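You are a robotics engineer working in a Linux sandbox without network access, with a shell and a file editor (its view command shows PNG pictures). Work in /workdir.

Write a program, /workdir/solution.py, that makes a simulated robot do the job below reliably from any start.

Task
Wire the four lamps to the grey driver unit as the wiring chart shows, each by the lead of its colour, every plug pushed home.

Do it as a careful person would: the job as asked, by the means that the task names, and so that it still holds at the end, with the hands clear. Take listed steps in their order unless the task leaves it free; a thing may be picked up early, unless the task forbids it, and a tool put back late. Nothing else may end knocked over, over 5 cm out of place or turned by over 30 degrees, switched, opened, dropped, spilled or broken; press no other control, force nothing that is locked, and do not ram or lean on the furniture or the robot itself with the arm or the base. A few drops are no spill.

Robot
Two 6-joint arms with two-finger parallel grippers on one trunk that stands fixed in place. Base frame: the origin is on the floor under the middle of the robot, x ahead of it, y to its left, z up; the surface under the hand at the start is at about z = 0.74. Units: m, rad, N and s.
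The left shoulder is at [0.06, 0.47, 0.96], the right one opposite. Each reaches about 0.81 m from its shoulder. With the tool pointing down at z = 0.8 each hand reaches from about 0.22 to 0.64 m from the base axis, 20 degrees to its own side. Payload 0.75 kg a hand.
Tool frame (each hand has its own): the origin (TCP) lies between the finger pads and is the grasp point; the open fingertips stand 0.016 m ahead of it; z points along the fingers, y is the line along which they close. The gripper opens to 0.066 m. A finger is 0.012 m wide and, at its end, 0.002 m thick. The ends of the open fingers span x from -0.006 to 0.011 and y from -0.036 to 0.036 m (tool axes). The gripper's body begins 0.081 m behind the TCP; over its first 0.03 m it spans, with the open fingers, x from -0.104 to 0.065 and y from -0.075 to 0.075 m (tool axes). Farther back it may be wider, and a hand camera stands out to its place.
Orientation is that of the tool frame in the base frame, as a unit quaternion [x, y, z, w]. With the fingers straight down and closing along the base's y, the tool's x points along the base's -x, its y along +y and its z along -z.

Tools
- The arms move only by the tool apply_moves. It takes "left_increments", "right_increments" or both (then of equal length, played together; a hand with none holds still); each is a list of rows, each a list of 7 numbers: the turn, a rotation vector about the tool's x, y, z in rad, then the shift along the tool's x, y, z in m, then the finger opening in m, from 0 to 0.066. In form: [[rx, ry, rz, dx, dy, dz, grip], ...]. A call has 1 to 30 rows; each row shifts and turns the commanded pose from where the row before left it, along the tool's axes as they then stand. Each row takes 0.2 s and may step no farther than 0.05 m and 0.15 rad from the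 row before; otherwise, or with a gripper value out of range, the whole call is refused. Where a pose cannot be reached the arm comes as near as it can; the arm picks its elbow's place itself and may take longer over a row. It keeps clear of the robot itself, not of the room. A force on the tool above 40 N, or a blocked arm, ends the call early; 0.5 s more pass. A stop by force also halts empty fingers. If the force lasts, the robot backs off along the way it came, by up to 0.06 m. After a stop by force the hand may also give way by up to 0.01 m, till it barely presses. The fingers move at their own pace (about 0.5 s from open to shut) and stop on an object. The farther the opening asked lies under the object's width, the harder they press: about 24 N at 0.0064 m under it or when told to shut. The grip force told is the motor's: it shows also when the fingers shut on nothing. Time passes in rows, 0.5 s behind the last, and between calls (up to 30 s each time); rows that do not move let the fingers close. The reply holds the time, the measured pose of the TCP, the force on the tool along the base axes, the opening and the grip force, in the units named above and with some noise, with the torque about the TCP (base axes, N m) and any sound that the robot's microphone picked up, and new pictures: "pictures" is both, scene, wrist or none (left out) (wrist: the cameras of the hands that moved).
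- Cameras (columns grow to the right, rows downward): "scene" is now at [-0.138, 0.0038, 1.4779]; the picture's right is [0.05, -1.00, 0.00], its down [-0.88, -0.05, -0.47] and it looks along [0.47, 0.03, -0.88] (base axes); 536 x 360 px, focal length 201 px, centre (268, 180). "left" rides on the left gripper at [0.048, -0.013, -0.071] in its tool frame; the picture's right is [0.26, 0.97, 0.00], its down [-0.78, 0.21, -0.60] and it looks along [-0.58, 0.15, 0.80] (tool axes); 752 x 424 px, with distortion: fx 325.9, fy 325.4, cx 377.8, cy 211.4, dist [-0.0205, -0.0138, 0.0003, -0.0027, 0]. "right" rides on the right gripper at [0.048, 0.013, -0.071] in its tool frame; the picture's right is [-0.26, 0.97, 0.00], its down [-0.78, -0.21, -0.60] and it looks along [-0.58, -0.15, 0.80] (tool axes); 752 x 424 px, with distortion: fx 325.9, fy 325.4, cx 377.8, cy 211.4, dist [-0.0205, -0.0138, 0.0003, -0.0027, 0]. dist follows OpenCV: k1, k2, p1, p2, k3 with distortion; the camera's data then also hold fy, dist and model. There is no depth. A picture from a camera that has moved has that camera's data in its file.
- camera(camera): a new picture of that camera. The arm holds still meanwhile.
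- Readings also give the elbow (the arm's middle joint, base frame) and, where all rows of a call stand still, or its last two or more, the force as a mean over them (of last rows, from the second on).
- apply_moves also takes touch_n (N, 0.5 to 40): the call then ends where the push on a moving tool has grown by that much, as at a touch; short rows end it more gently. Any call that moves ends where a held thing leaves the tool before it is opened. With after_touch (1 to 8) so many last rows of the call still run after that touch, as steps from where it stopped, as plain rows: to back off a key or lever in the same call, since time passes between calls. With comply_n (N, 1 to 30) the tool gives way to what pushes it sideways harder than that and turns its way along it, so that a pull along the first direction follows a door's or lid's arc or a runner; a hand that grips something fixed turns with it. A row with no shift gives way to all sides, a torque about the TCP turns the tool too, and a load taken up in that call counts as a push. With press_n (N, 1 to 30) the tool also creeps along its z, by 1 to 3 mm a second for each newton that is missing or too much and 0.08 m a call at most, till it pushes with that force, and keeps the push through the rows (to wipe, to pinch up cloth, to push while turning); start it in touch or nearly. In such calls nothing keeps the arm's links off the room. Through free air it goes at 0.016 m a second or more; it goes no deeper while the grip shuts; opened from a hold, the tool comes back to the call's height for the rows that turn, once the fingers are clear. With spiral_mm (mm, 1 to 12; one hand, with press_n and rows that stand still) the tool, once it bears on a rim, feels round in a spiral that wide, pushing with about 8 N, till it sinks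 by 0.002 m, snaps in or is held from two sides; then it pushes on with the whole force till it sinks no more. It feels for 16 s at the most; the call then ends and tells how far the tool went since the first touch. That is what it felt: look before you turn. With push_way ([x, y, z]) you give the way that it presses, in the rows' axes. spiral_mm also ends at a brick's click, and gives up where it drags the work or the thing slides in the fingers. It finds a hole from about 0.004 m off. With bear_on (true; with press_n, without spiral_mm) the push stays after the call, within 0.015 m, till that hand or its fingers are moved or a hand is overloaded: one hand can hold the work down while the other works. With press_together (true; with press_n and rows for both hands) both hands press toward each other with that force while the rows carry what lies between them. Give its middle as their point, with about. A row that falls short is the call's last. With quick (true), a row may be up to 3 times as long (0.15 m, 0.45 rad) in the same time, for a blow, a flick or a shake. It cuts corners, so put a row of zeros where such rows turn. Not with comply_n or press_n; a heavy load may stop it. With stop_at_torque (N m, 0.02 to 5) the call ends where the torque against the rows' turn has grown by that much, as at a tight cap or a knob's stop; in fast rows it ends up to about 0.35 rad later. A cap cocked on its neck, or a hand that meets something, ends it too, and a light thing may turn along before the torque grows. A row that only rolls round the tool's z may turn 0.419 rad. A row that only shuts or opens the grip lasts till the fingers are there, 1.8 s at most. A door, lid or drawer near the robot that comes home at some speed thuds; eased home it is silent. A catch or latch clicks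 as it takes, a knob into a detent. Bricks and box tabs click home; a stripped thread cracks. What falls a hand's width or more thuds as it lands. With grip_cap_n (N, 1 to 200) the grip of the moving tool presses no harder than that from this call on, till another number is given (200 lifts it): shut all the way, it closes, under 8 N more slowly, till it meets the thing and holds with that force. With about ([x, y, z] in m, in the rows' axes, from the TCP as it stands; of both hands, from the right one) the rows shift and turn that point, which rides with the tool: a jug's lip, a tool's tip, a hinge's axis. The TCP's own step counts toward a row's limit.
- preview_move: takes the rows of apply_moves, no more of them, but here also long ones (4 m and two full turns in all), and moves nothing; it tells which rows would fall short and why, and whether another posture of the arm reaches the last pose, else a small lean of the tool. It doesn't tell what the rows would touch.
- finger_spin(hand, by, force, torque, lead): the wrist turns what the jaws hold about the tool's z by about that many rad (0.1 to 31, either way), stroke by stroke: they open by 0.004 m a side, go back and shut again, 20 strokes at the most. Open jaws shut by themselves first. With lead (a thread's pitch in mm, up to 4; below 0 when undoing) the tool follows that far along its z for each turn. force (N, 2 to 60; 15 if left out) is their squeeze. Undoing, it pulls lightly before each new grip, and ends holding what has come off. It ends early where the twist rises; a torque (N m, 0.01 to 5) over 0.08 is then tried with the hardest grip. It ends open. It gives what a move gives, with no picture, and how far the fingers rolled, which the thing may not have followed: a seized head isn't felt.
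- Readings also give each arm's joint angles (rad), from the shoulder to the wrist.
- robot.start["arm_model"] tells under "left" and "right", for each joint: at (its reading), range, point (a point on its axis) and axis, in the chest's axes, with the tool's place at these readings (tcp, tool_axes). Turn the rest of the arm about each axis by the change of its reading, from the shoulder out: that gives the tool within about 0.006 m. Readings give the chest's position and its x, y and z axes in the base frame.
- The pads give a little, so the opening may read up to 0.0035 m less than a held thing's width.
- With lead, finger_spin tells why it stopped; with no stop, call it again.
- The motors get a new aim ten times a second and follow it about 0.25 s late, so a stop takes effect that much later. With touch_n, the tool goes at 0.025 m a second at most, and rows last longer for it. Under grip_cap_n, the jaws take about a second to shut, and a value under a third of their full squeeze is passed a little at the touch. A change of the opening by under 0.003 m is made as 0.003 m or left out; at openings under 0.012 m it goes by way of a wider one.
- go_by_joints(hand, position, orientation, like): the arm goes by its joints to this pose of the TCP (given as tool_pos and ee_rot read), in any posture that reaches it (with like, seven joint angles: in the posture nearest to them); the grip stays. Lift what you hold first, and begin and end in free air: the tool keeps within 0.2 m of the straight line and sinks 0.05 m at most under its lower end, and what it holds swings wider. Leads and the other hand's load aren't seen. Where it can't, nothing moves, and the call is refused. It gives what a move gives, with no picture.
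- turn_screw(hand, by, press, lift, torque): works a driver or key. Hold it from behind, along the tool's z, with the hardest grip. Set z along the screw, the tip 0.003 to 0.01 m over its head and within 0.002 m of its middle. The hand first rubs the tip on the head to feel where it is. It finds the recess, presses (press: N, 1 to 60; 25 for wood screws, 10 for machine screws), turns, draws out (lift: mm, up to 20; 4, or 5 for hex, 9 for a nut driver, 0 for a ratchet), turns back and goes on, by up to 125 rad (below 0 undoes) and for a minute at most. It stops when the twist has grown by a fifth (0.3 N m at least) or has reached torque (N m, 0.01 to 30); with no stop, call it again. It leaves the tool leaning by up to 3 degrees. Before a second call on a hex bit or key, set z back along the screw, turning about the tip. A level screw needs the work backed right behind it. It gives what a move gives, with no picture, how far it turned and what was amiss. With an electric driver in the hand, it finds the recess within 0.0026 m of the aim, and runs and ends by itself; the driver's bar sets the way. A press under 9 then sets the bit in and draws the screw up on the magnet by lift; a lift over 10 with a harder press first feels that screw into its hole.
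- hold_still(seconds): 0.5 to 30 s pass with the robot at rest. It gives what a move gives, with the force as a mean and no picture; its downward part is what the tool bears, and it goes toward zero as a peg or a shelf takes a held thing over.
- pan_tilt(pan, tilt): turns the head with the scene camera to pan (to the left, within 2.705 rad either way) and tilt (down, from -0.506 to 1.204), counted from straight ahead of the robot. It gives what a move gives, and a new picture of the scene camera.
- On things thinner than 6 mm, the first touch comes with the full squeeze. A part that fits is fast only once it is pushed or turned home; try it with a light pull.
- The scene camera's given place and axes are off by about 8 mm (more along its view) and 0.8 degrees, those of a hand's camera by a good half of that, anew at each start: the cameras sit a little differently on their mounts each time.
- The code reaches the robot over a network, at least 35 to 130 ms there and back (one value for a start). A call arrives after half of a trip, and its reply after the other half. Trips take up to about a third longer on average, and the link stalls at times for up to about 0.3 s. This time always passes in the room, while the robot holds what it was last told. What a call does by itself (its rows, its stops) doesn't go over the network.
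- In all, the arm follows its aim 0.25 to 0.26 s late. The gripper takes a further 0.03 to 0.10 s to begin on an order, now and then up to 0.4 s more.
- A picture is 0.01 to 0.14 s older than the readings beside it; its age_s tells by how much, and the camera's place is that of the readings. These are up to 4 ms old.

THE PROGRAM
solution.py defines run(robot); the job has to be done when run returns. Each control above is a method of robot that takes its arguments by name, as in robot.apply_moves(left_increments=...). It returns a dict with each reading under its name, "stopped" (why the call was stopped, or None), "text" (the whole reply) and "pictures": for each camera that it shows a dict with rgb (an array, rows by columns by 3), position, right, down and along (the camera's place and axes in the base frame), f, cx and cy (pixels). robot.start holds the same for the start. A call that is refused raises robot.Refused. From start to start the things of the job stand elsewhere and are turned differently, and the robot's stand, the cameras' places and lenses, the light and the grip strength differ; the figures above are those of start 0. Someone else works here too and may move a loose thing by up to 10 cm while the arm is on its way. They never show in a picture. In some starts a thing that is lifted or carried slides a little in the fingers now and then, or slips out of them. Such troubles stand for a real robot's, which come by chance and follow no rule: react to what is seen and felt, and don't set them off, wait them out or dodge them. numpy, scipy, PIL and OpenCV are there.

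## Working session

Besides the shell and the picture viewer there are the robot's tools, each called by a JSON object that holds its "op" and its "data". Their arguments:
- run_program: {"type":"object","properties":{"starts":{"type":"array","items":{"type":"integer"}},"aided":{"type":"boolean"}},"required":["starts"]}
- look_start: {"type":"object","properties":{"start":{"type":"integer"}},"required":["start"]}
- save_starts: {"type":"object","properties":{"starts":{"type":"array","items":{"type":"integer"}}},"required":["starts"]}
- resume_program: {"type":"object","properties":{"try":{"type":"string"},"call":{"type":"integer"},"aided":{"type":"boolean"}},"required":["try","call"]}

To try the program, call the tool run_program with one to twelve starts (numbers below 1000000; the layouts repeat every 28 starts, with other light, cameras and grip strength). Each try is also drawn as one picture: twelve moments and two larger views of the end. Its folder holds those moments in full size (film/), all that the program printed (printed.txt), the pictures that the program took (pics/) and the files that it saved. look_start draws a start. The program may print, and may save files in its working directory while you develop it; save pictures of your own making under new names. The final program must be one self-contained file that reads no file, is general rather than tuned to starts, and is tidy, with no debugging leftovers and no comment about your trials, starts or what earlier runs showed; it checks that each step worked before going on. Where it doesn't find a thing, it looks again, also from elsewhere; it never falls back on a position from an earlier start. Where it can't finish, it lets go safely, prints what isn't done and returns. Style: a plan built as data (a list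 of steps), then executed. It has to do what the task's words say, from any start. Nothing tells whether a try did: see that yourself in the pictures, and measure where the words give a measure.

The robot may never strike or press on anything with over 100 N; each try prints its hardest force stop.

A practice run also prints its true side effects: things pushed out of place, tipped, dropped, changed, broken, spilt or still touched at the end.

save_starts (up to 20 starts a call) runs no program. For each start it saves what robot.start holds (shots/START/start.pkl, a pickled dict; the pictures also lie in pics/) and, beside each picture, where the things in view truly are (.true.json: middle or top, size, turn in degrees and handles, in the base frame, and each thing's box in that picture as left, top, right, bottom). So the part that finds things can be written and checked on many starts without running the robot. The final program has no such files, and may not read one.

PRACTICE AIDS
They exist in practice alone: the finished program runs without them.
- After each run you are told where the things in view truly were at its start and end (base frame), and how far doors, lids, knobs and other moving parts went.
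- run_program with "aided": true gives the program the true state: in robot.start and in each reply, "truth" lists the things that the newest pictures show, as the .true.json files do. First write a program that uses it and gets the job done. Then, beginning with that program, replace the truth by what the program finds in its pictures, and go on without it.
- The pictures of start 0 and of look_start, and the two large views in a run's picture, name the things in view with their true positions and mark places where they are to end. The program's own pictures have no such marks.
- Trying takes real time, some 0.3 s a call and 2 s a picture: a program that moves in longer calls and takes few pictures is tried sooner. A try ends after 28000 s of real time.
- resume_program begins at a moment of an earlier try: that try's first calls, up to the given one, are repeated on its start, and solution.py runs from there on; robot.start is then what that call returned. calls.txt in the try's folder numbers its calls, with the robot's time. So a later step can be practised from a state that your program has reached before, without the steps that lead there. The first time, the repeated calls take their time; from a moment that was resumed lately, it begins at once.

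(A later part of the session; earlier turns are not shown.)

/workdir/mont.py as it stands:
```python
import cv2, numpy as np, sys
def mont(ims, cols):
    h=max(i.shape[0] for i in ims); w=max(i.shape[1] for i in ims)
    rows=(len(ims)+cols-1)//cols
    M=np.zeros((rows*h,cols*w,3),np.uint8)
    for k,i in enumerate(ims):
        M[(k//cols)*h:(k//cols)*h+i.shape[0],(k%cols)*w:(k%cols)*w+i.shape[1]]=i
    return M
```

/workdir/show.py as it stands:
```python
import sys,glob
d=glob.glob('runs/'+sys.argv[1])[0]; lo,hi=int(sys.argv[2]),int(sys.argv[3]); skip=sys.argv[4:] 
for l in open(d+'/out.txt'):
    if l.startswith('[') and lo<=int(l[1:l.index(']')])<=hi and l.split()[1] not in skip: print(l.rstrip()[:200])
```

View /workdir/v/a.png

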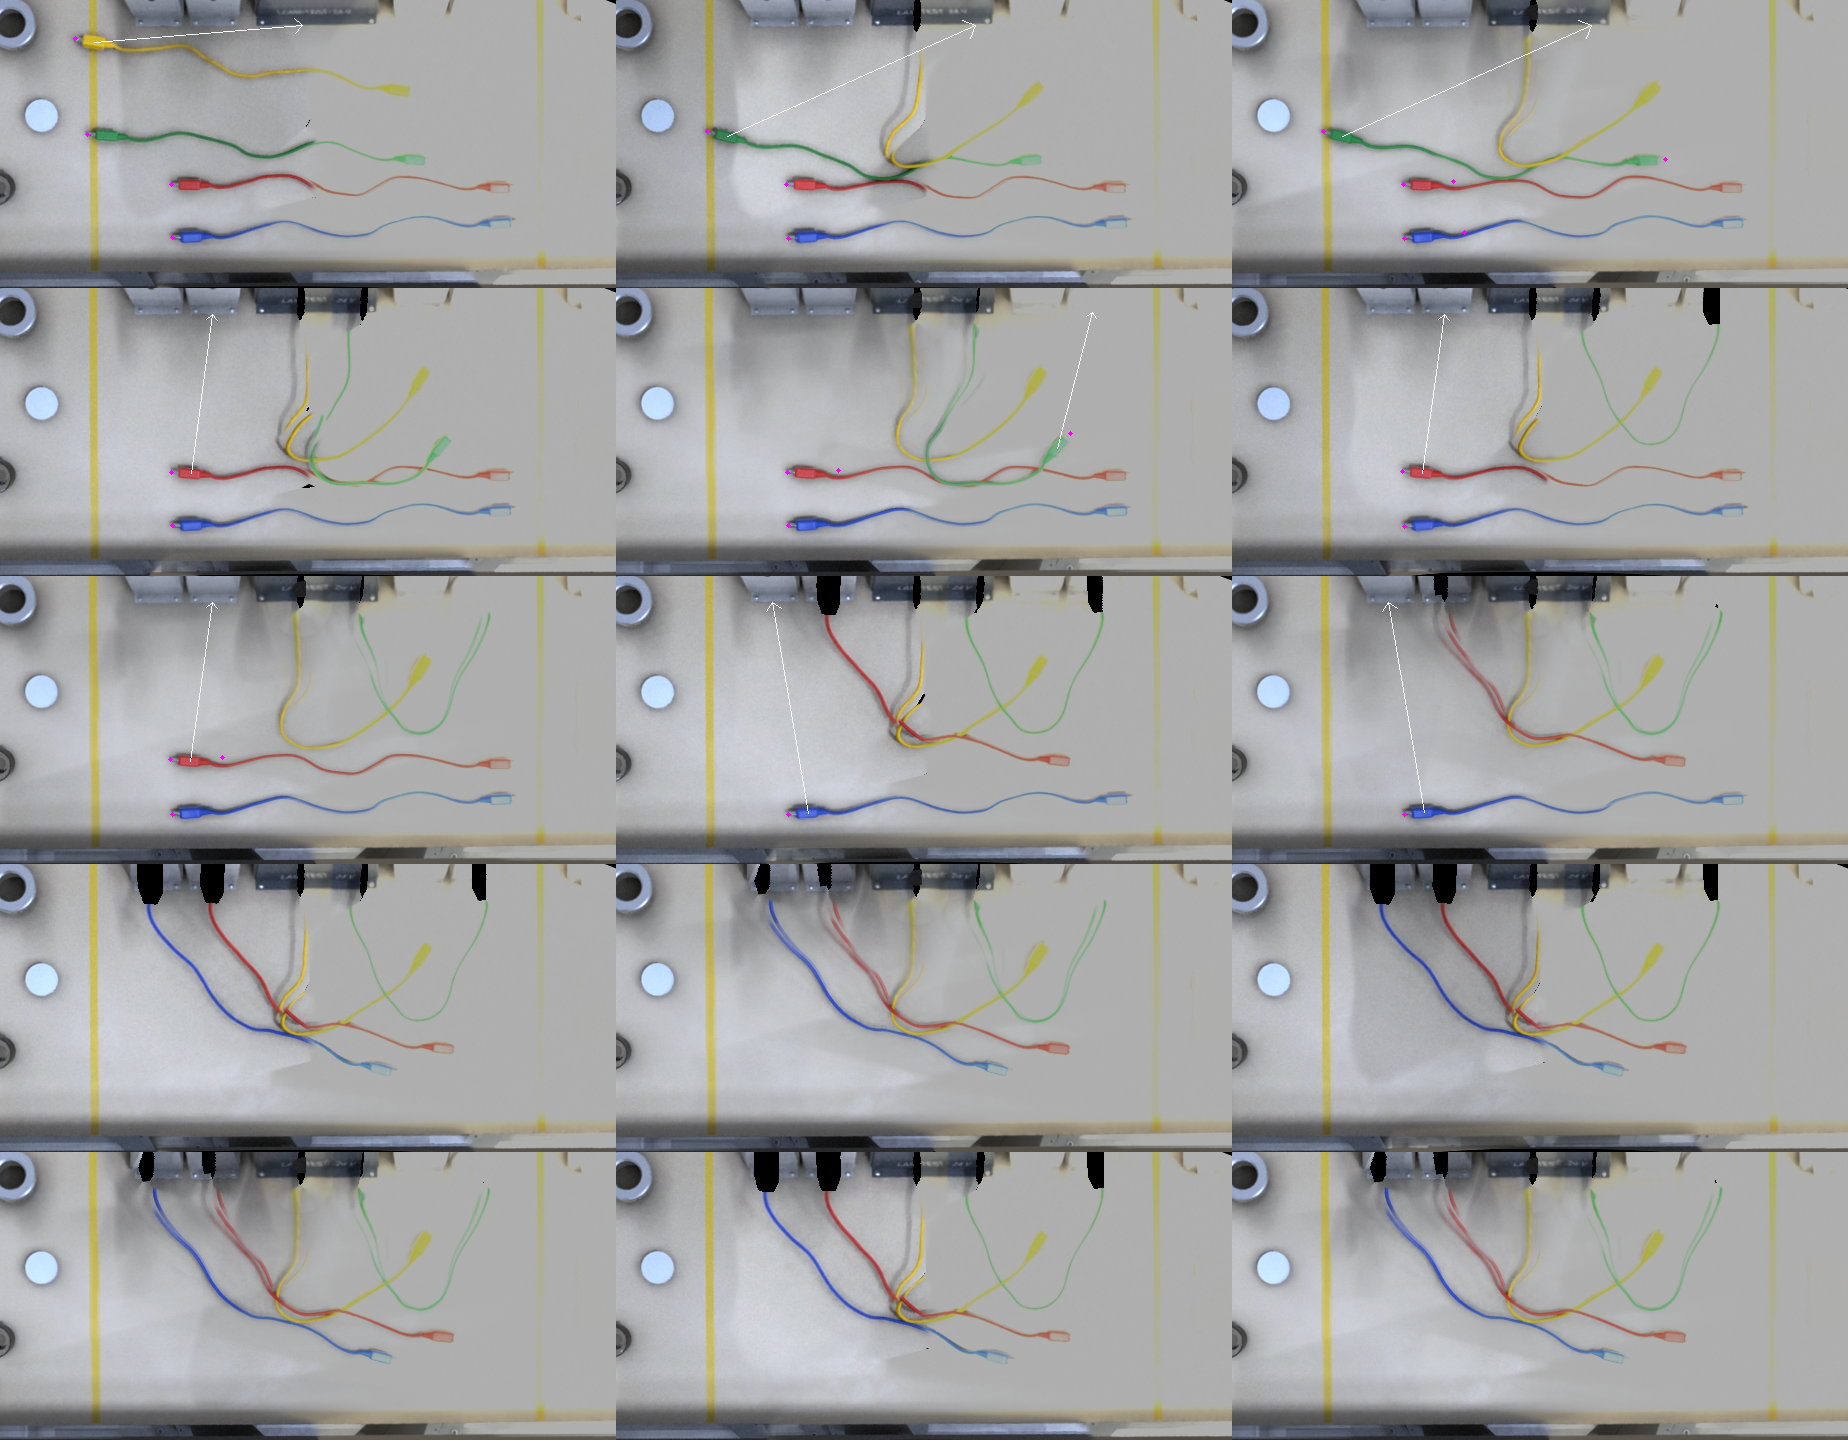

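```bash
cd /workdir && ls runs/023_start73/pics | head -70 | tr '\n' ' '; python show.py 023_start73 0 75 down near push | cut -c1-220 | head -40; cat dev.py | head -60
```

```text
000_left.json 000_left.png 000_right.json 000_right.png 000_scene.json 000_scene.png 003_left.json 003_left.png 006_left.json 006_left.png 008_left.json 008_left.png 011_left.json 011_left.png 013_left.json 013_left.png 016_left.json 016_left.png 019_left.json 019_left.png 021_left.json 021_left.png 024_left.json 024_left.png 026_left.json 026_left.png 029_left.json 029_left.png 032_left.json 032_left.png 034_left.json 034_left.png 038_right.json 038_right.png 041_right.json 041_right.png 043_right.json 043_right.png 047_right.json 047_right.png 050_right.json 050_right.png 052_right.json 052_right.png 055_right.json 055_right.png 058_right.json 058_right.png 061_right.json 061_right.png 063_right.json 063_right.png 066_right.json 066_right.png 069_right.json 069_right.png 071_right.json 071_right.png 074_right.json 074_right.png 076_right.json 076_right.png 080_left.json 080_left.png 082_left.json 082_left.png 085_left.json 085_left.png 096_left.json 096_left.png [27] CAL left 13 46 [ 0.5132 -0.011   0.7829  0.0082] [ 0.  -0.1 -0.2 -1.1 -1.8  2.4 -0.1  0.6 -0.2] [-0.0013 -0.0003 -0.0046]
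[54] CAL right 13 39 [ 0.5134 -0.0101  0.7833  0.0073] [-0.6 -0.2 -0.4  2.6 -2.7  2.1  0.5 -0.1  0.1] [-0.0041  0.0009  0.0091]
[54] WIRING {'A': 'red', '2': 'red', 'B': 'yellow', '3': 'yellow', 'C': 'blue', '1': 'blue', 'D': 'green', '4': 'green'}
[63] FITS red 2 [([0.299, 0.146, 0.749], 90, 0.97), ([0.302, 0.13, 0.748], -75, 0.38)]
[63] FITS yellow 2 [([0.478, 0.267, 0.748], 81, 0.99)]
[63] FITS green 2 [([0.361, 0.251, 0.748], 85, 0.98)]
[63] FITS blue 2 [([0.235, 0.145, 0.748], 92, 0.91)]
[63] MOVE yellow [0.4779 0.267  0.7476] 81 left tilt 30 roll -24 twist -15 along -0.002 open 0.027 -> B [0.4982 0.0078 0.7833] [-12.  -0.   0.] plug_in cost 3.965 4.355
[65] HOVER 0.973 [ 0.1679  0.9649 -0.2393] 0.571
[73] GRIP 13.9
[75] HELD 0.973 0.012 [ 5.5  0.4 19.6] [ 3.  -0.5 -0.1]
import pickle,numpy as np,cv2,glob,sys,types
from mont import mont
np.set_printoptions(precision=3,suppress=True,linewidth=170)
src=''.join(open(f).read() for f in sorted(glob.glob('src/[a-y]_*.py')))
open('prog.py','w').write(src)
from prog import *
import prog
prog.dbg=print; prog.keep=prog.show_map=lambda *a:None
def fake(s):
    return types.SimpleNamespace(start=pickle.load(open(f'shots/{s%28}/start.pkl','rb')))
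def oldviews(run,arms):
    out=[]
    for e in pickle.load(open(f'runs/{run}_start0/log.pkl','rb')):
        r=e[4]
        for h in arms:
            if h in (r['pictures'] or {}) and h==e[1]:
                arms[h].take(r); out.append(View(arms[h],r['pictures'][h]))
    return out
E0={'left':np.r_[np.radians([0.37,0.23,0.09,-2.,0.24,-1.48,0.29,0.11,0.04]),-4.71e-3,.75e-3,2.94e-3],'right':np.r_[np.radians([-0.05,-0.05,0.28,1.36,-1.1,1.66,0.47,-0.43,0.03]),1.77e-3,1.07e-3,-3.83e-3]}
def bgr(a): return np.ascontiguousarray(np.clip(a,0,255).astype(np.uint8)[...,::-1])
def flip(a): return np.ascontiguousarray(a[::-1,::-1])
def load(d):
    """start, calls of a recorded run; pictures are read lazily"""
    d=glob.glob(f'runs/{d}')[0]; start,rec=pickle.load(open(d+'/rec.pkl','rb')); return d,start,rec
def reply(d,rec,i):
    r=dict(rec[i][2]); out={}
    for c,p in r['pictures'].items():
        fs=sorted((f for f in glob.glob(f'{d}/pics/*_{c}.png') if not f.split('/')[-1].startswith('000')),key=lambda f:int(f.split('/')[-1].split('_')[0]))
        k=sum(c in x[2]['pictures'] for x in rec[:i]); out[c]=dict(p,rgb=cv2.imread(fs[k])[...,::-1].copy())
    r['pictures']=out; return r
def runviews(name):
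    d,start,rec=load(name); rb=types.SimpleNamespace(start=start); A={h:Arm(rb,h) for h in SIDES}; V={}
    for i,c in enumerate(rec):
        for h in c[2]['pictures']:
            if h in A:
                r=reply(d,rec,i); A[h].take(r); V[i+1]=View(A[h],r['pictures'][h]); V[i+1].truth=r.get('truth',[]); V[i+1].n=i+1
    return A,V
def calibrated(name):
    import os
    A,V=runviews(name); arms=list(A.values()); d=glob.glob(f'runs/{name}')[0]
    if os.path.exists(d+'/cal.pkl'):
        n,E,M=pickle.load(open(d+'/cal.pkl','rb')); rig=Rig(n)
        for h in A: A[h].errors=E[h]
        for k,v in V.items(): v.marks=M[k]; v.place(v.arm.errors)
        return A,V,rig
    txt=open(d+'/out.txt').read().split('\n'); ks=[int(l[1:l.index(']')]) for l in txt if ' cal ' in l or 'first' in l]; rig=None; used=[]
    for k in ks:
        v=V[k]; v.place(v.arm.errors)
        if not any(u.arm is v.arm for u in used): r=spot_labels(v); rig=rig or r
        else: rig.mark_labels(v,0.025 if not v.arm.errors.any() else 0.012)
        used.append(v); rig=calibrate(rig,arms,used)
    for v in used: rig.mark_labels(v,0.003)
    rig=calibrate(rig,arms,list(V.values()))
    pickle.dump((rig.numbers,{h:A[h].errors for h in A},{k:v.marks for k,v in V.items()}),open(d+'/cal.pkl','wb'))
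    return A,V,rig
RUNS=['013*','015_start15','015_start21','015_start24']
def tagged(name,tag):
    return [(int(l[1:l.index(']')]),l) for l in open(glob.glob('runs/'+name)[0]+'/out.txt').read().split('\n') if tag in l]
def crop(plug,v,size=(280,224),half=0.035,gain=1.15,draw=True):
    u=v.project(plug.middle); s=326*half/np.linalg.norm(plug.middle-v.position); k=s/(size[0]/2); o=u+[s,s*size[1]/size[0]]
```

```bash
cd /workdir && python - <<'E'
import cv2,numpy as np,glob
from mont import mont
d='runs/023_start73/pics/'
ims=[cv2.imread(d+f)[::-1,::-1].copy() for f in ('000_right.png','074_right.png','076_right.png','080_left.png','038_right.png','000_left.png')]
for im in ims: print(np.percentile(im.reshape(-1,3),[10,50,90],axis=0).tolist())
cv2.imwrite('v/a.png',mont(ims,2))
E
```

```text
[[104.0, 109.0, 111.0], [254.0, 254.0, 254.0], [255.0, 255.0, 255.0]]
[[103.0, 109.0, 112.0], [253.0, 254.0, 254.0], [255.0, 255.0, 255.0]]
[[108.0, 117.0, 120.0], [246.0, 253.0, 253.0], [255.0, 255.0, 255.0]]
[[22.0, 25.0, 26.0], [75.0, 84.0, 91.0], [117.0, 137.0, 149.0]]
[[105.0, 111.0, 113.0], [254.0, 254.0, 254.0], [255.0, 255.0, 255.0]]
[[26.0, 28.0, 29.0], [97.0, 117.0, 129.0], [154.0, 167.0, 177.0]]
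```

View /workdir/v/a.png

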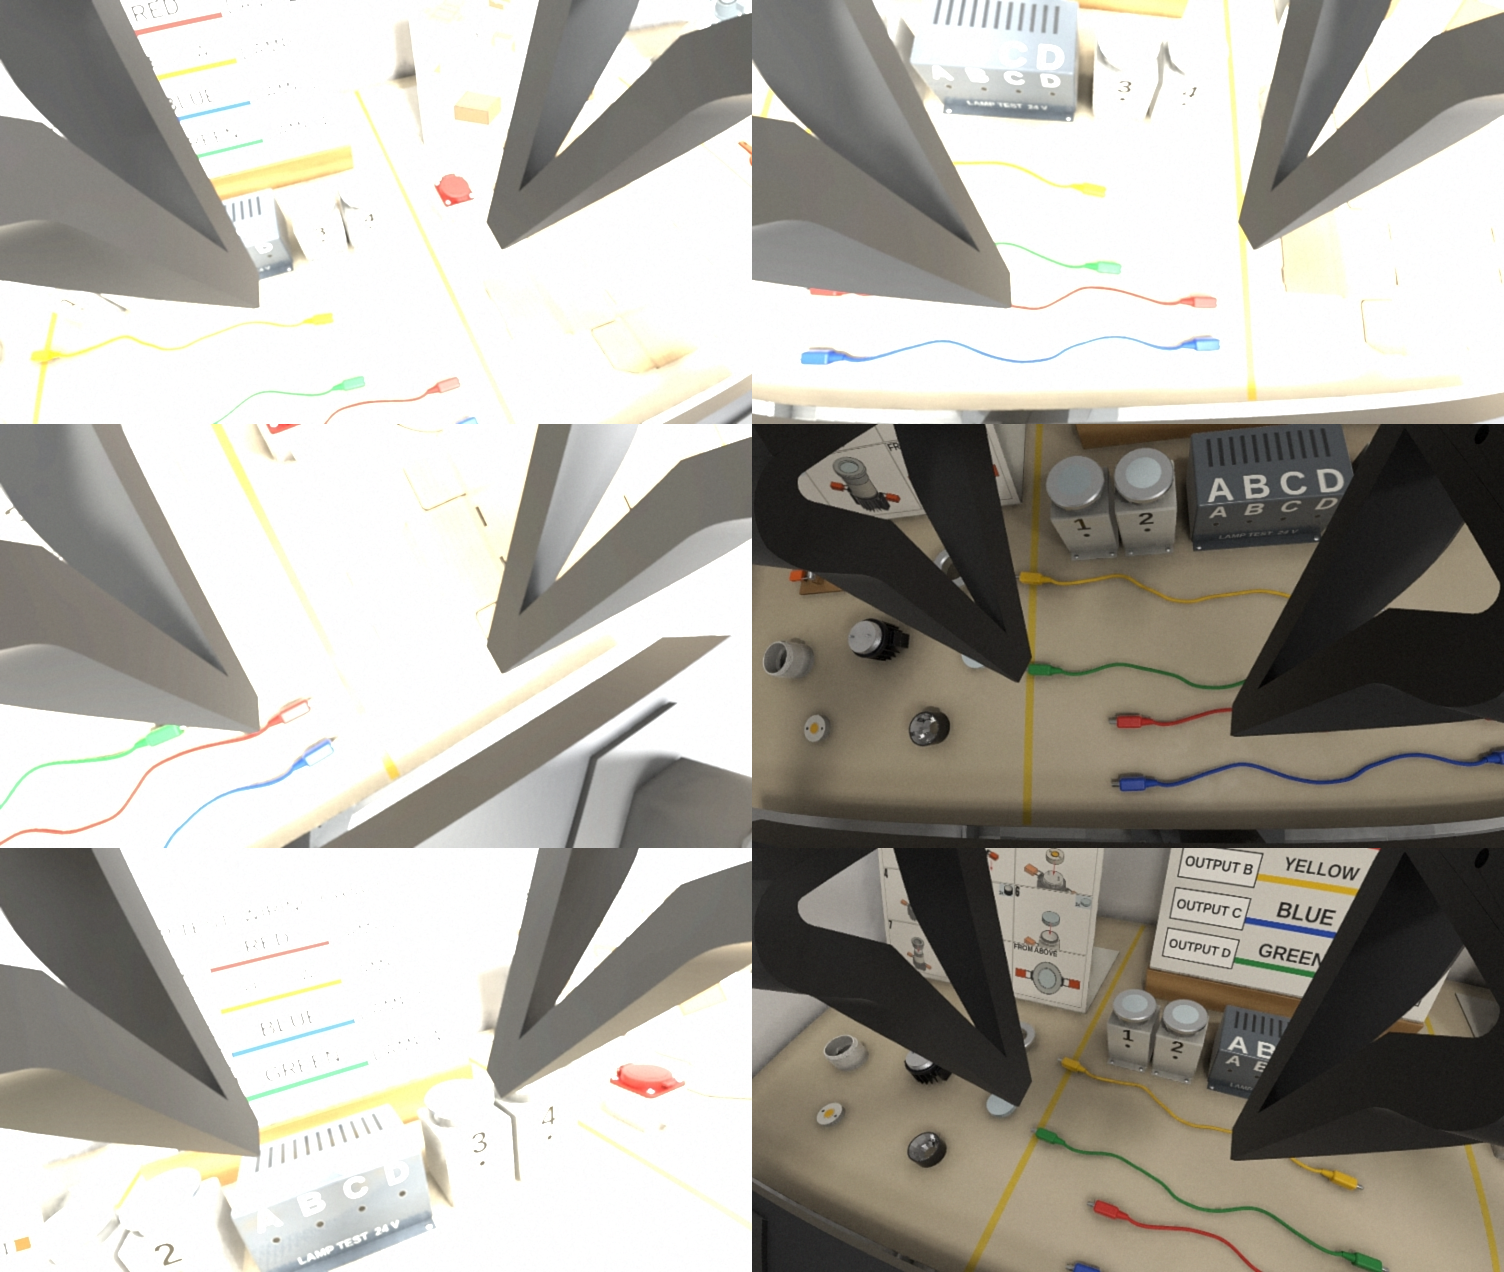

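{"op": "save_starts", "data": {"starts": [1000,1001,1002,1003,1004,1005,1006,1007,1008,1009,1010,1011,1012,1013,1014,1015,1016,1017,1018,1019]}}

```text
shots/1000: start.pkl, pics/000_scene.true.json, pics/000_right.true.json, pics/000_left.true.json
shots/1001: start.pkl, pics/000_scene.true.json, pics/000_right.true.json, pics/000_left.true.json
shots/1002: start.pkl, pics/000_scene.true.json, pics/000_right.true.json, pics/000_left.true.json
shots/1003: start.pkl, pics/000_scene.true.json, pics/000_right.true.json, pics/000_left.true.json
shots/1004: start.pkl, pics/000_scene.true.json, pics/000_right.true.json, pics/000_left.true.json
shots/1005: start.pkl, pics/000_scene.true.json, pics/000_right.true.json, pics/000_left.true.json
shots/1006: start.pkl, pics/000_scene.true.json, pics/000_right.true.json, pics/000_left.true.json
shots/1007: start.pkl, pics/000_scene.true.json, pics/000_right.true.json, pics/000_left.true.json
shots/1008: start.pkl, pics/000_scene.true.json, pics/000_right.true.json, pics/000_left.true.json
shots/1009: start.pkl, pics/000_scene.true.json, pics/000_right.true.json, pics/000_left.true.json
shots/1010: start.pkl, pics/000_scene.true.json, pics/000_right.true.json, pics/000_left.true.json
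shots/1011: start.pkl, pics/000_scene.true.json, pics/000_right.true.json, pics/000_left.true.json
shots/1012: start.pkl, pics/000_scene.true.json, pics/000_right.true.json, pics/000_left.true.json
shots/1013: start.pkl, pics/000_scene.true.json, pics/000_right.true.json, pics/000_left.true.json
shots/1014: start.pkl, pics/000_scene.true.json, pics/000_right.true.json, pics/000_left.true.json
shots/1015: start.pkl, pics/000_scene.true.json, pics/000_right.true.json, pics/000_left.true.json
shots/1016: start.pkl, pics/000_scene.true.json, pics/000_right.true.json, pics/000_left.true.json
shots/1017: start.pkl, pics/000_scene.true.json, pics/000_right.true.json, pics/000_left.true.json
shots/1018: start.pkl, pics/000_scene.true.json, pics/000_right.true.json, pics/000_left.true.json
shots/1019: start.pkl, pics/000_scene.true.json, pics/000_right.true.json, pics/000_left.true.json
```

{"op": "save_starts", "data": {"starts": [1020,1021,1022,1023,1024,1025,1026,1027,1028,1029,1030,1031,1032,1033,1034,1035,1036,1037,1038,1039]}}

```text
shots/1020: start.pkl, pics/000_scene.true.json, pics/000_right.true.json, pics/000_left.true.json
shots/1021: start.pkl, pics/000_scene.true.json, pics/000_right.true.json, pics/000_left.true.json
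shots/1022: start.pkl, pics/000_scene.true.json, pics/000_right.true.json, pics/000_left.true.json
shots/1023: start.pkl, pics/000_scene.true.json, pics/000_right.true.json, pics/000_left.true.json
shots/1024: start.pkl, pics/000_scene.true.json, pics/000_right.true.json, pics/000_left.true.json
shots/1025: start.pkl, pics/000_scene.true.json, pics/000_right.true.json, pics/000_left.true.json
shots/1026: start.pkl, pics/000_scene.true.json, pics/000_right.true.json, pics/000_left.true.json
shots/1027: start.pkl, pics/000_scene.true.json, pics/000_right.true.json, pics/000_left.true.json
shots/1028: start.pkl, pics/000_scene.true.json, pics/000_right.true.json, pics/000_left.true.json
shots/1029: start.pkl, pics/000_scene.true.json, pics/000_right.true.json, pics/000_left.true.json
shots/1030: start.pkl, pics/000_scene.true.json, pics/000_right.true.json, pics/000_left.true.json
shots/1031: start.pkl, pics/000_scene.true.json, pics/000_right.true.json, pics/000_left.true.json
shots/1032: start.pkl, pics/000_scene.true.json, pics/000_right.true.json, pics/000_left.true.json
shots/1033: start.pkl, pics/000_scene.true.json, pics/000_right.true.json, pics/000_left.true.json
shots/1034: start.pkl, pics/000_scene.true.json, pics/000_right.true.json, pics/000_left.true.json
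shots/1035: start.pkl, pics/000_scene.true.json, pics/000_right.true.json, pics/000_left.true.json
shots/1036: start.pkl, pics/000_scene.true.json, pics/000_right.true.json, pics/000_left.true.json
shots/1037: start.pkl, pics/000_scene.true.json, pics/000_right.true.json, pics/000_left.true.json
shots/1038: start.pkl, pics/000_scene.true.json, pics/000_right.true.json, pics/000_left.true.json
shots/1039: start.pkl, pics/000_scene.true.json, pics/000_right.true.json, pics/000_left.true.json
```

{"op": "save_starts", "data": {"starts": [1040,1041,1042,1043,1044,1045,1046,1047,1048,1049,1050,1051,1052,1053,1054,1055,1056,1057,1058,1059]}}

```text
shots/1040: start.pkl, pics/000_scene.true.json, pics/000_right.true.json, pics/000_left.true.json
shots/1041: start.pkl, pics/000_scene.true.json, pics/000_right.true.json, pics/000_left.true.json
shots/1042: start.pkl, pics/000_scene.true.json, pics/000_right.true.json, pics/000_left.true.json
shots/1043: start.pkl, pics/000_scene.true.json, pics/000_right.true.json, pics/000_left.true.json
shots/1044: start.pkl, pics/000_scene.true.json, pics/000_right.true.json, pics/000_left.true.json
shots/1045: start.pkl, pics/000_scene.true.json, pics/000_right.true.json, pics/000_left.true.json
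shots/1046: start.pkl, pics/000_scene.true.json, pics/000_right.true.json, pics/000_left.true.json
shots/1047: start.pkl, pics/000_scene.true.json, pics/000_right.true.json, pics/000_left.true.json
shots/1048: start.pkl, pics/000_scene.true.json, pics/000_right.true.json, pics/000_left.true.json
shots/1049: start.pkl, pics/000_scene.true.json, pics/000_right.true.json, pics/000_left.true.json
shots/1050: start.pkl, pics/000_scene.true.json, pics/000_right.true.json, pics/000_left.true.json
shots/1051: start.pkl, pics/000_scene.true.json, pics/000_right.true.json, pics/000_left.true.json
shots/1052: start.pkl, pics/000_scene.true.json, pics/000_right.true.json, pics/000_left.true.json
shots/1053: start.pkl, pics/000_scene.true.json, pics/000_right.true.json, pics/000_left.true.json
shots/1054: start.pkl, pics/000_scene.true.json, pics/000_right.true.json, pics/000_left.true.json
shots/1055: start.pkl, pics/000_scene.true.json, pics/000_right.true.json, pics/000_left.true.json
shots/1056: start.pkl, pics/000_scene.true.json, pics/000_right.true.json, pics/000_left.true.json
shots/1057: start.pkl, pics/000_scene.true.json, pics/000_right.true.json, pics/000_left.true.json
shots/1058: start.pkl, pics/000_scene.true.json, pics/000_right.true.json, pics/000_left.true.json
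shots/1059: start.pkl, pics/000_scene.true.json, pics/000_right.true.json, pics/000_left.true.json
```

```bash
cd /workdir && cat > t34.py <<'E'
import cv2,numpy as np,glob,re
from mont import mont
R={}
for d in glob.glob('shots/*/pics')+glob.glob('runs/*/pics'):
    s=int(re.search(r'(\d+)/pics',d)[1])
    if s in R: continue
    try: R[s]={c:cv2.imread(f'{d}/000_{c}.png') for c in ('left','right')}
    except Exception: pass
    if any(v is None for v in R[s].values()): del R[s]
rows=[]
for s,p in R.items():
    for c,im in p.items():
        reg=im[20:150,200:560].reshape(-1,3)
        rows.append((np.median(reg,0).mean(),(reg.max(1)>=250).mean(),s,c,np.median(reg,0)[::-1]))
rows.sort(key=lambda r:r[0])
print(len(R),np.percentile([r[0] for r in rows],[0,1,5,10,25,50,75,90,95,99,100]).round())
for r in rows[:6]+rows[-16:]: print(round(r[0]),round(r[1],2),*r[2:])
ims=[]
for r in rows[:3]+rows[-9:]:
    im=R[r[2]][r[3]][::-1,::-1].copy(); cv2.putText(im,f'{r[2]} {r[3]}',(5,25),0,0.9,(255,0,255),2); ims.append(cv2.resize(im,None,fx=0.75,fy=0.75))
cv2.imwrite('v/a.png',mont(ims,3))
E
python t34.py
```

```text
144 [113. 123. 129. 135. 141. 150. 160. 170. 177. 189. 255.]
113 0.0 1004 right [124. 113. 101.]
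122 0.0 1045 left [135. 126. 105.]
123 0.0 1006 right [139. 127. 102.]
123 0.0 1043 left [133. 125. 110.]
123 0.0 43 right [138. 127. 103.]
124 0.0 54 right [141. 127. 103.]
177 0.0 22 right [194. 180. 157.]
177 0.0 40 left [190. 182. 160.]
178 0.0 9 right [196. 177. 160.]
179 0.0 1027 right [200. 182. 154.]
179 0.0 1055 left [191. 182. 163.]
179 0.0 60 right [198. 183. 156.]
180 0.0 1059 left [196. 184. 159.]
180 0.0 11 left [190. 186. 164.]
183 0.01 61 right [216. 186. 146.]
183 0.0 11 right [199. 188. 162.]
185 0.01 1052 right [204. 189. 162.]
187 0.0 8 left [205. 190. 165.]
188 0.0 88 left [218. 190. 156.]
196 0.03 56 right [223. 200. 165.]
217 0.02 1024 left [237. 218. 195.]
255 0.94 73 right [255. 255. 255.]
```

View /workdir/v/a.png

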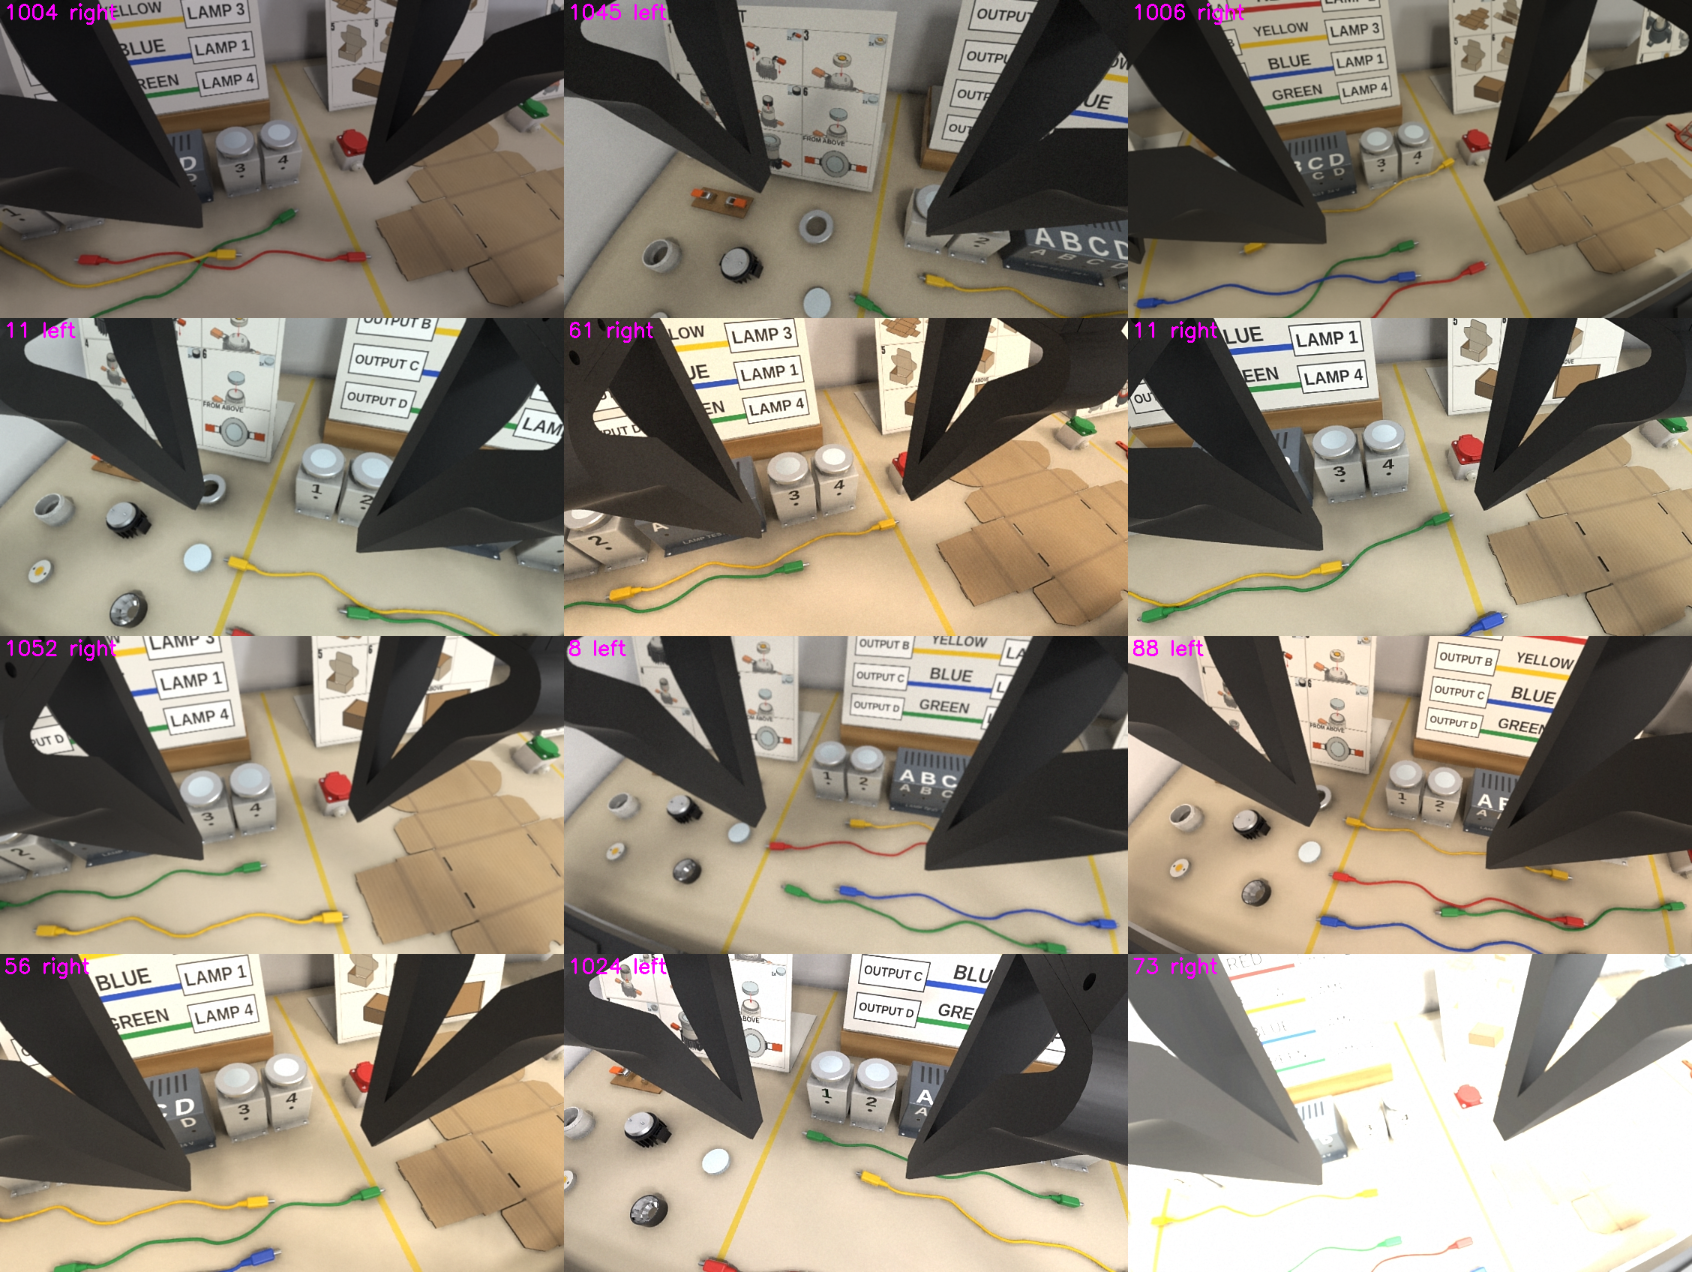

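```bash
cd /workdir && python show.py 023_start78 57 70 FITS | cut -c1-200; python show.py 023_start80 63 76 FITS| cut -c1-200;  python show.py 023_start80 159 172 FITS| cut -c1-200; python show.py 023_start86 211 224 FITS| cut -c1-200; python show.py 023_start75 476 500 FITS| cut -c1-200
```

```text
[57] MOVE yellow [ 0.4943 -0.1384  0.7443] -79 right tilt 20 roll 24 twist 0 along -0.006 open 0.027 -> 3 [ 0.492  -0.0013  0.7794] [12. -0. -0.] plug_in cost 3.3 3.949
[60] HOVER 0.968 [-0.0829  0.3948 -0.3631] 0.812
[62]   down 0.034 [  0.8  -1.4 -27.4] [ 2.  -7.4 -6.5] [0.3 2.2 3. ]
[63]   down 0.027 [ -0.6   1.  -21. ] [ 1.4 -6.3 -7.2] [0.2 1.4 3.1]
[64]   down 0.021 [ -1.9   4.6 -14.3] [-0.6 -1.9 -7.5] [-4.7 -6.2  6. ]
[65]   down 0.014 [ -3.    5.4 -12.7] [ -3.5   3.6 -12.8] [ -9.3 -12.4  13.1]
[65] FAILED the fingers do not get down beside the plug
[66] HEARD
[63] MOVE yellow [0.4952 0.2731 0.7449] 74 left tilt 20 roll -24 twist 0 along -0.006 open 0.021 -> B [0.4875 0.0032 0.7814] [-12.  -0.   0.] plug_in cost 4.35 4.915
[65] HOVER 0.973 [-0.3528  0.2829 -0.1166] 0.17
[67]   down 0.031 [  0.5   1.8 -23.6] [ 2.2  2.2 -2.7] [-5.8  3.8  3.5]
[68]   down 0.024 [ -0.7   2.1 -16.8] [ 1.5  4.2 -2.9] [-4.   2.4  3.5]
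[69]   down 0.017 [ -2.4   2.4 -12.1] [-1.   6.4 -5.2] [ 0.9 -0.8  3.1]
[70]   down 0.012 [ -2.5   2.5 -10. ] [ -3.4   8.7 -10.1] [ 1.8 -4.2  8.9]
[70] FAILED the fingers do not get down beside the plug
[71] HEARD
[159] MOVE yellow [0.503  0.2852 0.7453] 45 left tilt 30 roll -24 twist 0 along -0.002 open 0.021 -> B [0.4875 0.0032 0.7814] [-12.  -0.   0.] plug_in cost 5.151 5.51
[162] HOVER 0.972 [-0.0544  0.0548 -0.2002] -0.03
[164]   down 0.031 [  0.5   1.1 -24.2] [ 1.3  1.2 -3.2] [-5.5  2.6  4.7]
[165]   down 0.024 [  0.3   1.5 -17.4] [ 1.5  2.6 -3.5] [-3.8  1.7  4. ]
[166]   down 0.017 [ -0.    0.9 -10.6] [ 1.4  3.3 -3.7] [-7.2  2.9  7. ]
[167]   down 0.011 [-2.3  1.8 -9.7] [-0.8  5.  -9.8] [-12.3   4.9  17.5]
[167] FAILED the fingers do not get down beside the plug
[168] HEARD
[211] MOVE red [ 0.4459 -0.0598  0.7426] -51 left tilt 30 roll 12 twist 0 along -0.002 open 0.021 -> A [0.4864 0.1404 0.7778] [0. 0. 0.] plug_in cost 1.459 7.623
[214] HOVER 0.765 [ 0.8905 -0.5684 -0.239 ] 0.143
[216]   down 0.023 [  3.3   3.5 -15.5] [10.5  3.4  1. ] [-11.1  14.    7.1]
[217]   down 0.015 [  1.4   4.7 -11.6] [12.   8.1 -3. ] [-9.9  9.9  8.7]
[218]   down 0.012 [-0.   5.5 -9.8] [12.2 13.6 -8.1] [-3.4 -1.2  9.3]
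[219]   down 0.01 [ 0.4  4.8 -6.3] [ 12.9  18.4 -11.3] [-1.8 -7.1  8.4]
[219] FAILED the fingers do not get down beside the plug
[220] HEARD
[476] SEAT 4 0.985 [-0.3135 -0.383  -0.4003] [3.5 0.3 0.6]
[476] MOVE green [0.331  0.0322 0.7469] 0 left tilt 30 roll 0 twist 0 along 0.0 open 0.027 -> D [0.4841 0.0321 0.7821] [ 1. -0.  2.] press cost 0.0 0.0
[479]   row [-15.7  -0.5  21.2] [-0.7 -2.7 -1.4] [-7.2 11.3  2.8]
[480]   row [-14.5  -1.9  17.3] [-1.2 -0.8 -3.1] [-4.1  6.4  2.9]
[481]   row [-12.3  -1.8  10. ] [-0.8  1.  -4.4] [-2.4  3.6  4.1]
[482]   row [-9.5 -0.6  3.8] [-0.3  1.7 -4.8] [-1.6  1.1  2.6]
[483]   row [-7.9  2.4 -2. ] [ 1.1 -0.7 -1.9] [-8.3 10.4  2.4]
[484]   row [-4.6 -0.1 -0.9] [ 1.6 -0.6 -1.1] [-8.9 10.9  2.1]
[485]   row [-2.5 -0.4  0.2] [ 2.  -0.2 -1.3] [-9.1 11.6  2.6]
[486]   row [ 0.4319 -0.5267 -0.4582] [ 1.5  0.3 -0.8] [-8.7 11.3  2.3]
[487] GRIP 11.9
[488]   push 5.0 [ 8.9 -1.  -0.5] [14.1  9.   0.4] [ 0.2802  0.2519 -0.164 ] [-13.4  12.2   5.5] 0.012
[489]   push 8.0 [ 9.6 -0.6 -0.5] [21.  14.5  1.3] [ 0.1391  0.2516 -0.0843] [-15.5   8.9   6.5] 0.012
[490]   push 11.0 [ 9.8 -0.5 -0.5] [28.8 20.5  2.1] [0.4379 0.3688 0.1167] [-24.3  16.3   8.1] 0.012
[491]   push 14.0 [ 9.9 -0.4 -0.5] [36.2 26.4  3. ] [0.2968 0.3685 0.1963] [-22.2  11.2   8.4] 0.012
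[492]   push 17.0 [10.  -0.3 -0.7] [43.4 32.5  4.1] [0.3275 0.367  0.086 ] [-23.1   8.6   9.7] 0.012
[493] STOPPED [ 2.3 -4.6  1.5]
[495] HEARD
[497] SEAT D 0.967 [-0.6961 -0.1609 -0.0598] [-1.2 -0.3 -0.6]
[499] SEAT 1 0.968 [ 0.7088 -0.7283 -0.325 ] [-1.7  0.9 -0.3]
```

```bash
cd /workdir && python show.py 023_start75 302 398 FITS down | cut -c1-170 | grep -v -E "near -(12|9|6)" | head -70
```

```text
[302] MOVE blue [ 0.2334 -0.2085  0.747 ] -89 right tilt 30 roll -24 twist 0 along -0.002 open 0.027 -> C [0.4858 0.069  0.7819] [24.  0.  0.] plug_in cost 2.841 4.504
[304] HOVER 0.972 [ 0.5758 -0.4658 -0.1403] -0.059
[312] GRIP 11.9
[314] HELD 0.981 0.012 [ 4.4  0.3 15.7] [ 1.  -2.3 -0.8]
[317] HELD 0.981 0.012 [ 4.5  0.4 15.7] [ 1.7 -2.8 -0.5]
[317] ENTER [0. 0. 0.] [-13.5  -1.    4.2] [25.  -0.5 -0.1] 0.567
[321]   near -4.5 [-3.8 -0.2  1.3] [ 1.4  0.4 -1.8] [ -8.4 -12.6   2.1]
[322]   near -2.5 [-3.2  0.7  0.2] [ 2.2 -0.4 -1.9] [ -8.4 -13.2   2.6]
[323]   near -0.5 [-1.9  0.5  0. ] [ 3.5 -0.8 -2. ] [ -9.2 -13.3   1.9]
[324]   near 1.5 [ 0.3238  0.8548 -0.3129] [ 4.6 -1.6 -1.8] [-11.6 -14.2   3.4]
[325]   push 5.0 [ 0.5046  0.8677 -0.4317] [ 18.3 -11.9  -0.7] [-0.3193  0.1833  0.3176] [-15.1 -13.9   6.8] 0.012
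[326]   push 8.0 [ 0.5614  0.7882 -0.2844] [ 28.4 -19.3  -0.4] [-0.1567  0.1164  0.1052] [-11.   -6.    5.6] 0.012
[327]   push 11.0 [ 0.6072  0.907  -0.2149] [ 38.  -27.   -0.1] [-0.2102  0.1814  0.3452] [-19.7 -15.    6.7] 0.012
[328]   push 14.0 [ 0.951   0.8406 -0.1745] [ 47.4 -34.8   0.4] [-0.1844  0.0944  0.2142] [-11.1   1.    6.4] 0.012
[329]   push 17.0 [ 1.1  0.9 -0.5] [ 57. -43.   1.] [-0.3437  0.3603 -0.015 ] [-29.9 -19.3   9.9] 0.012
[330]   push 0.0 [ 4.9  0.2 -0.9] [-1.9  0.7 -0.7] [-0.0295 -0.131   0.087 ] [-3.3 -4.2  2.8] 0.012
[331] HELD 0.944 0.012 [ 4.7  0.4 15. ] [ 1.2 -5.7 -0. ]
[331] NOSNAP 4.344
[332]   pull 10.0 [ 2.4 -0.   0.3] [ 5.7 -1.2  4.5]
[334] HELD 0.976 0.012 [ 4.4  0.4 15.1] [ 0.8 -7.3  0. ]
[337] HELD 0.981 0.012 [ 4.5  0.3 15.2] [ 0.4 -8.   0. ]
[337] ENTER [0. 0. 0.] [-15.3   4.6  16. ] [23.7 -0.6 -0.3] 0.576
[341]   near -4.5 [-3.3 -0.9 -1.2] [ 2.4 -1.1 -3. ] [-10.5 -13.2   2.3]
[342]   near -2.5 [-3.1 -0.4 -0.3] [ 3.  -0.7 -2.7] [-10.4 -13.7   2.3]
[343]   near -0.5 [-0.4222  0.8574 -0.311 ] [ 3.  -1.5 -2.4] [-10.6 -13.1   2.5]
[344]   near 1.5 [ 0.   1.  -0.6] [ 4.4 -2.6 -1.8] [-11.2 -14.4   3.6]
[345]   push 5.0 [ 0.4  1.1 -0.6] [ 19.7 -13.6  -2.5] [-0.1764  0.0902  0.221 ] [-10.6  -7.4   6.7] 0.012
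[346]   push 8.0 [ 0.5  1.2 -0.6] [ 30.1 -21.1  -2. ] [-0.1993  0.068   0.3311] [-17.6 -13.8   7. ] 0.012
[347]   push 11.0 [ 0.5  1.2 -0.6] [ 40.  -28.9  -1.6] [-0.1976  0.178   0.3534] [-23.7 -18.    9.3] 0.012
[348]   push 14.0 [ 0.7  1.3 -0.6] [ 49.7 -37.   -1.2] [-0.0629  0.3085  0.2885] [-17.2  -6.2   8.9] 0.012
[349]   push 17.0 [ 0.9  1.7 -2.2] [ 59.4 -45.6   0.8] [-0.4151  0.3365  0.2214] [-29.1 -18.8   8.6] 0.012
[350]   push 0.0 [ 0.8  1.8 -2.6] [ 3.2 -2.3 -1.4] [-0.4608  0.1399 -0.0678] [-4.5 -3.1  5.5] 0.012
[351] HELD 0.971 0.012 [ 4.8  0.4 14.5] [  0.3 -11.4  -0.2]
[351] NOSNAP 0.094
[353] HELD 0.985 0.012 [ 4.4  0.3 15. ] [  0.5 -12.2  -0. ]
[356] HELD 0.985 0.012 [ 4.6  0.3 15. ] [  0.6 -12.6   0.1]
[356] ENTER [ 0.   0.  -1.5] [-14.8   4.7  17.7] [24.3 -0.3 -0.1] 0.584
[360]   near -4.5 [-6.4 -0.7 -3.3] [ 4.8 -2.2 -2.6] [-10.7 -13.8   2.6]
[361]   near -2.5 [-2.6  0.2 -0.2] [ 4.8 -2.3 -2.4] [-11.6 -13.5   3.1]
[362]   near -0.5 [-0.5689 -0.6553 -0.157 ] [ 4.9 -1.7 -2.2] [-12.1 -13.8   1.9]
[363]   near 1.5 [ 0.1406  0.8461 -0.1254] [ 6.2 -2.4 -2.2] [-13.4 -15.8   3.5]
[364]   push 5.0 [-0.1  1.7 -2.9] [ 21.7 -15.7  -1.6] [-0.204   0.1492  0.4717] [-16.3 -12.8   3.8] 0.012
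[365]   push 8.0 [-0.   1.8 -3.9] [ 31.9 -23.5  -0. ] [-0.0532  0.0424  0.3555] [-17.1 -12.2   2.5] 0.012
[366]   push 11.0 [ 0.1  2.  -4.2] [ 42.  -31.6   0.7] [-0.054  -0.0685  0.3326] [-6.8  5.1  3.9] 0.012
[367]   push 14.0 [ 0.2  2.  -4.2] [ 52.  -39.7   1.1] [-0.2048  0.0384  0.4489] [-13.6  -2.2   4.4] 0.012
[368]   push 17.0 [ 0.3  2.3 -4.6] [ 61.7 -48.4   1.9] [-0.4251  0.2618  0.4588] [-26.5 -12.    6.9] 0.012
[369]   push 0.0 [ -0.1  -1.  -11.9] [ 4.6 -0.8  6.4] [-0.8553  0.3286  0.1658] [-0.2  0.9 -2. ] 0.012
[370] HELD 0.889 0.012 [ 4.6  0.4 14.9] [  1.  -12.1   0.3]
[370] NOSNAP -0.047
[372] HELD 0.976 0.012 [ 4.5  0.4 14.7] [  0.5 -11.4   0.1]
[375] HELD 0.988 0.012 [ 4.7  0.3 14.8] [  0.3 -12.1   0.1]
[375] ENTER [0.  0.  1.5] [-13.    3.6  24.7] [23.7 -0.6 -0.1] 0.583
[379]   near -4.5 [-5.   0.7  0. ] [ 4.2 -1.7 -1.4] [-11.2 -12.5   3.1]
[380]   near -2.5 [-2.7  0.5  0.1] [ 4.4 -2.2 -1.4] [-12.  -12.5   2.3]
[381]   near -0.5 [-0.5427 -0.4946 -0.3687] [ 4.5 -1.7 -1.1] [-12.1 -13.4   2.4]
[382]   near 1.5 [-0.1679 -0.0983 -0.6327] [ 6.  -1.6 -0.6] [-15.5 -17.8   5.9]
[383]   push 5.0 [ 2.5 -0.3  1.1] [ 19.  -14.1  -0.7] [ 0.2782 -0.3084 -0.2521] [1.  5.9 4.6] 0.012
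[384]   push 8.0 [ 2.8 -0.3  1.4] [ 31.4 -21.8  -0.6] [-0.0905 -0.2395 -0.0639] [-17.6 -13.8   3. ] 0.012
[385]   push 11.0 [ 3.9 -0.4  1.3] [ 40.8 -29.6  -0. ] [ 0.1127 -0.2634  0.0841] [-10.2  -0.2   3.3] 0.012
[386]   push 14.0 [ 5.3 -0.3  1.1] [ 50.3 -38.    0.6] [ 0.1136 -0.1526  0.1063] [-26.7 -17.3   7.6] 0.012
[387]   push 17.0 [ 9.3 -0.5  1.2] [ 57.7 -46.4   1.1] [ 0.1303 -0.352  -0.049 ] [-15.2  -0.1   4.8] 0.012 heard: snap
[388]   push 0.0 [ 9.1 -0.4  0.8] [ 4.1 -1.5 -1.4] [-0.22    0.2236  0.0073] [-14.7 -17.1   3.6] 0.012 heard: snap
[390] HEARD heard: snap
[393] SEAT C 0.977 [-0.9 -1.1  0.5] [21.2  0.8  3.1]
```

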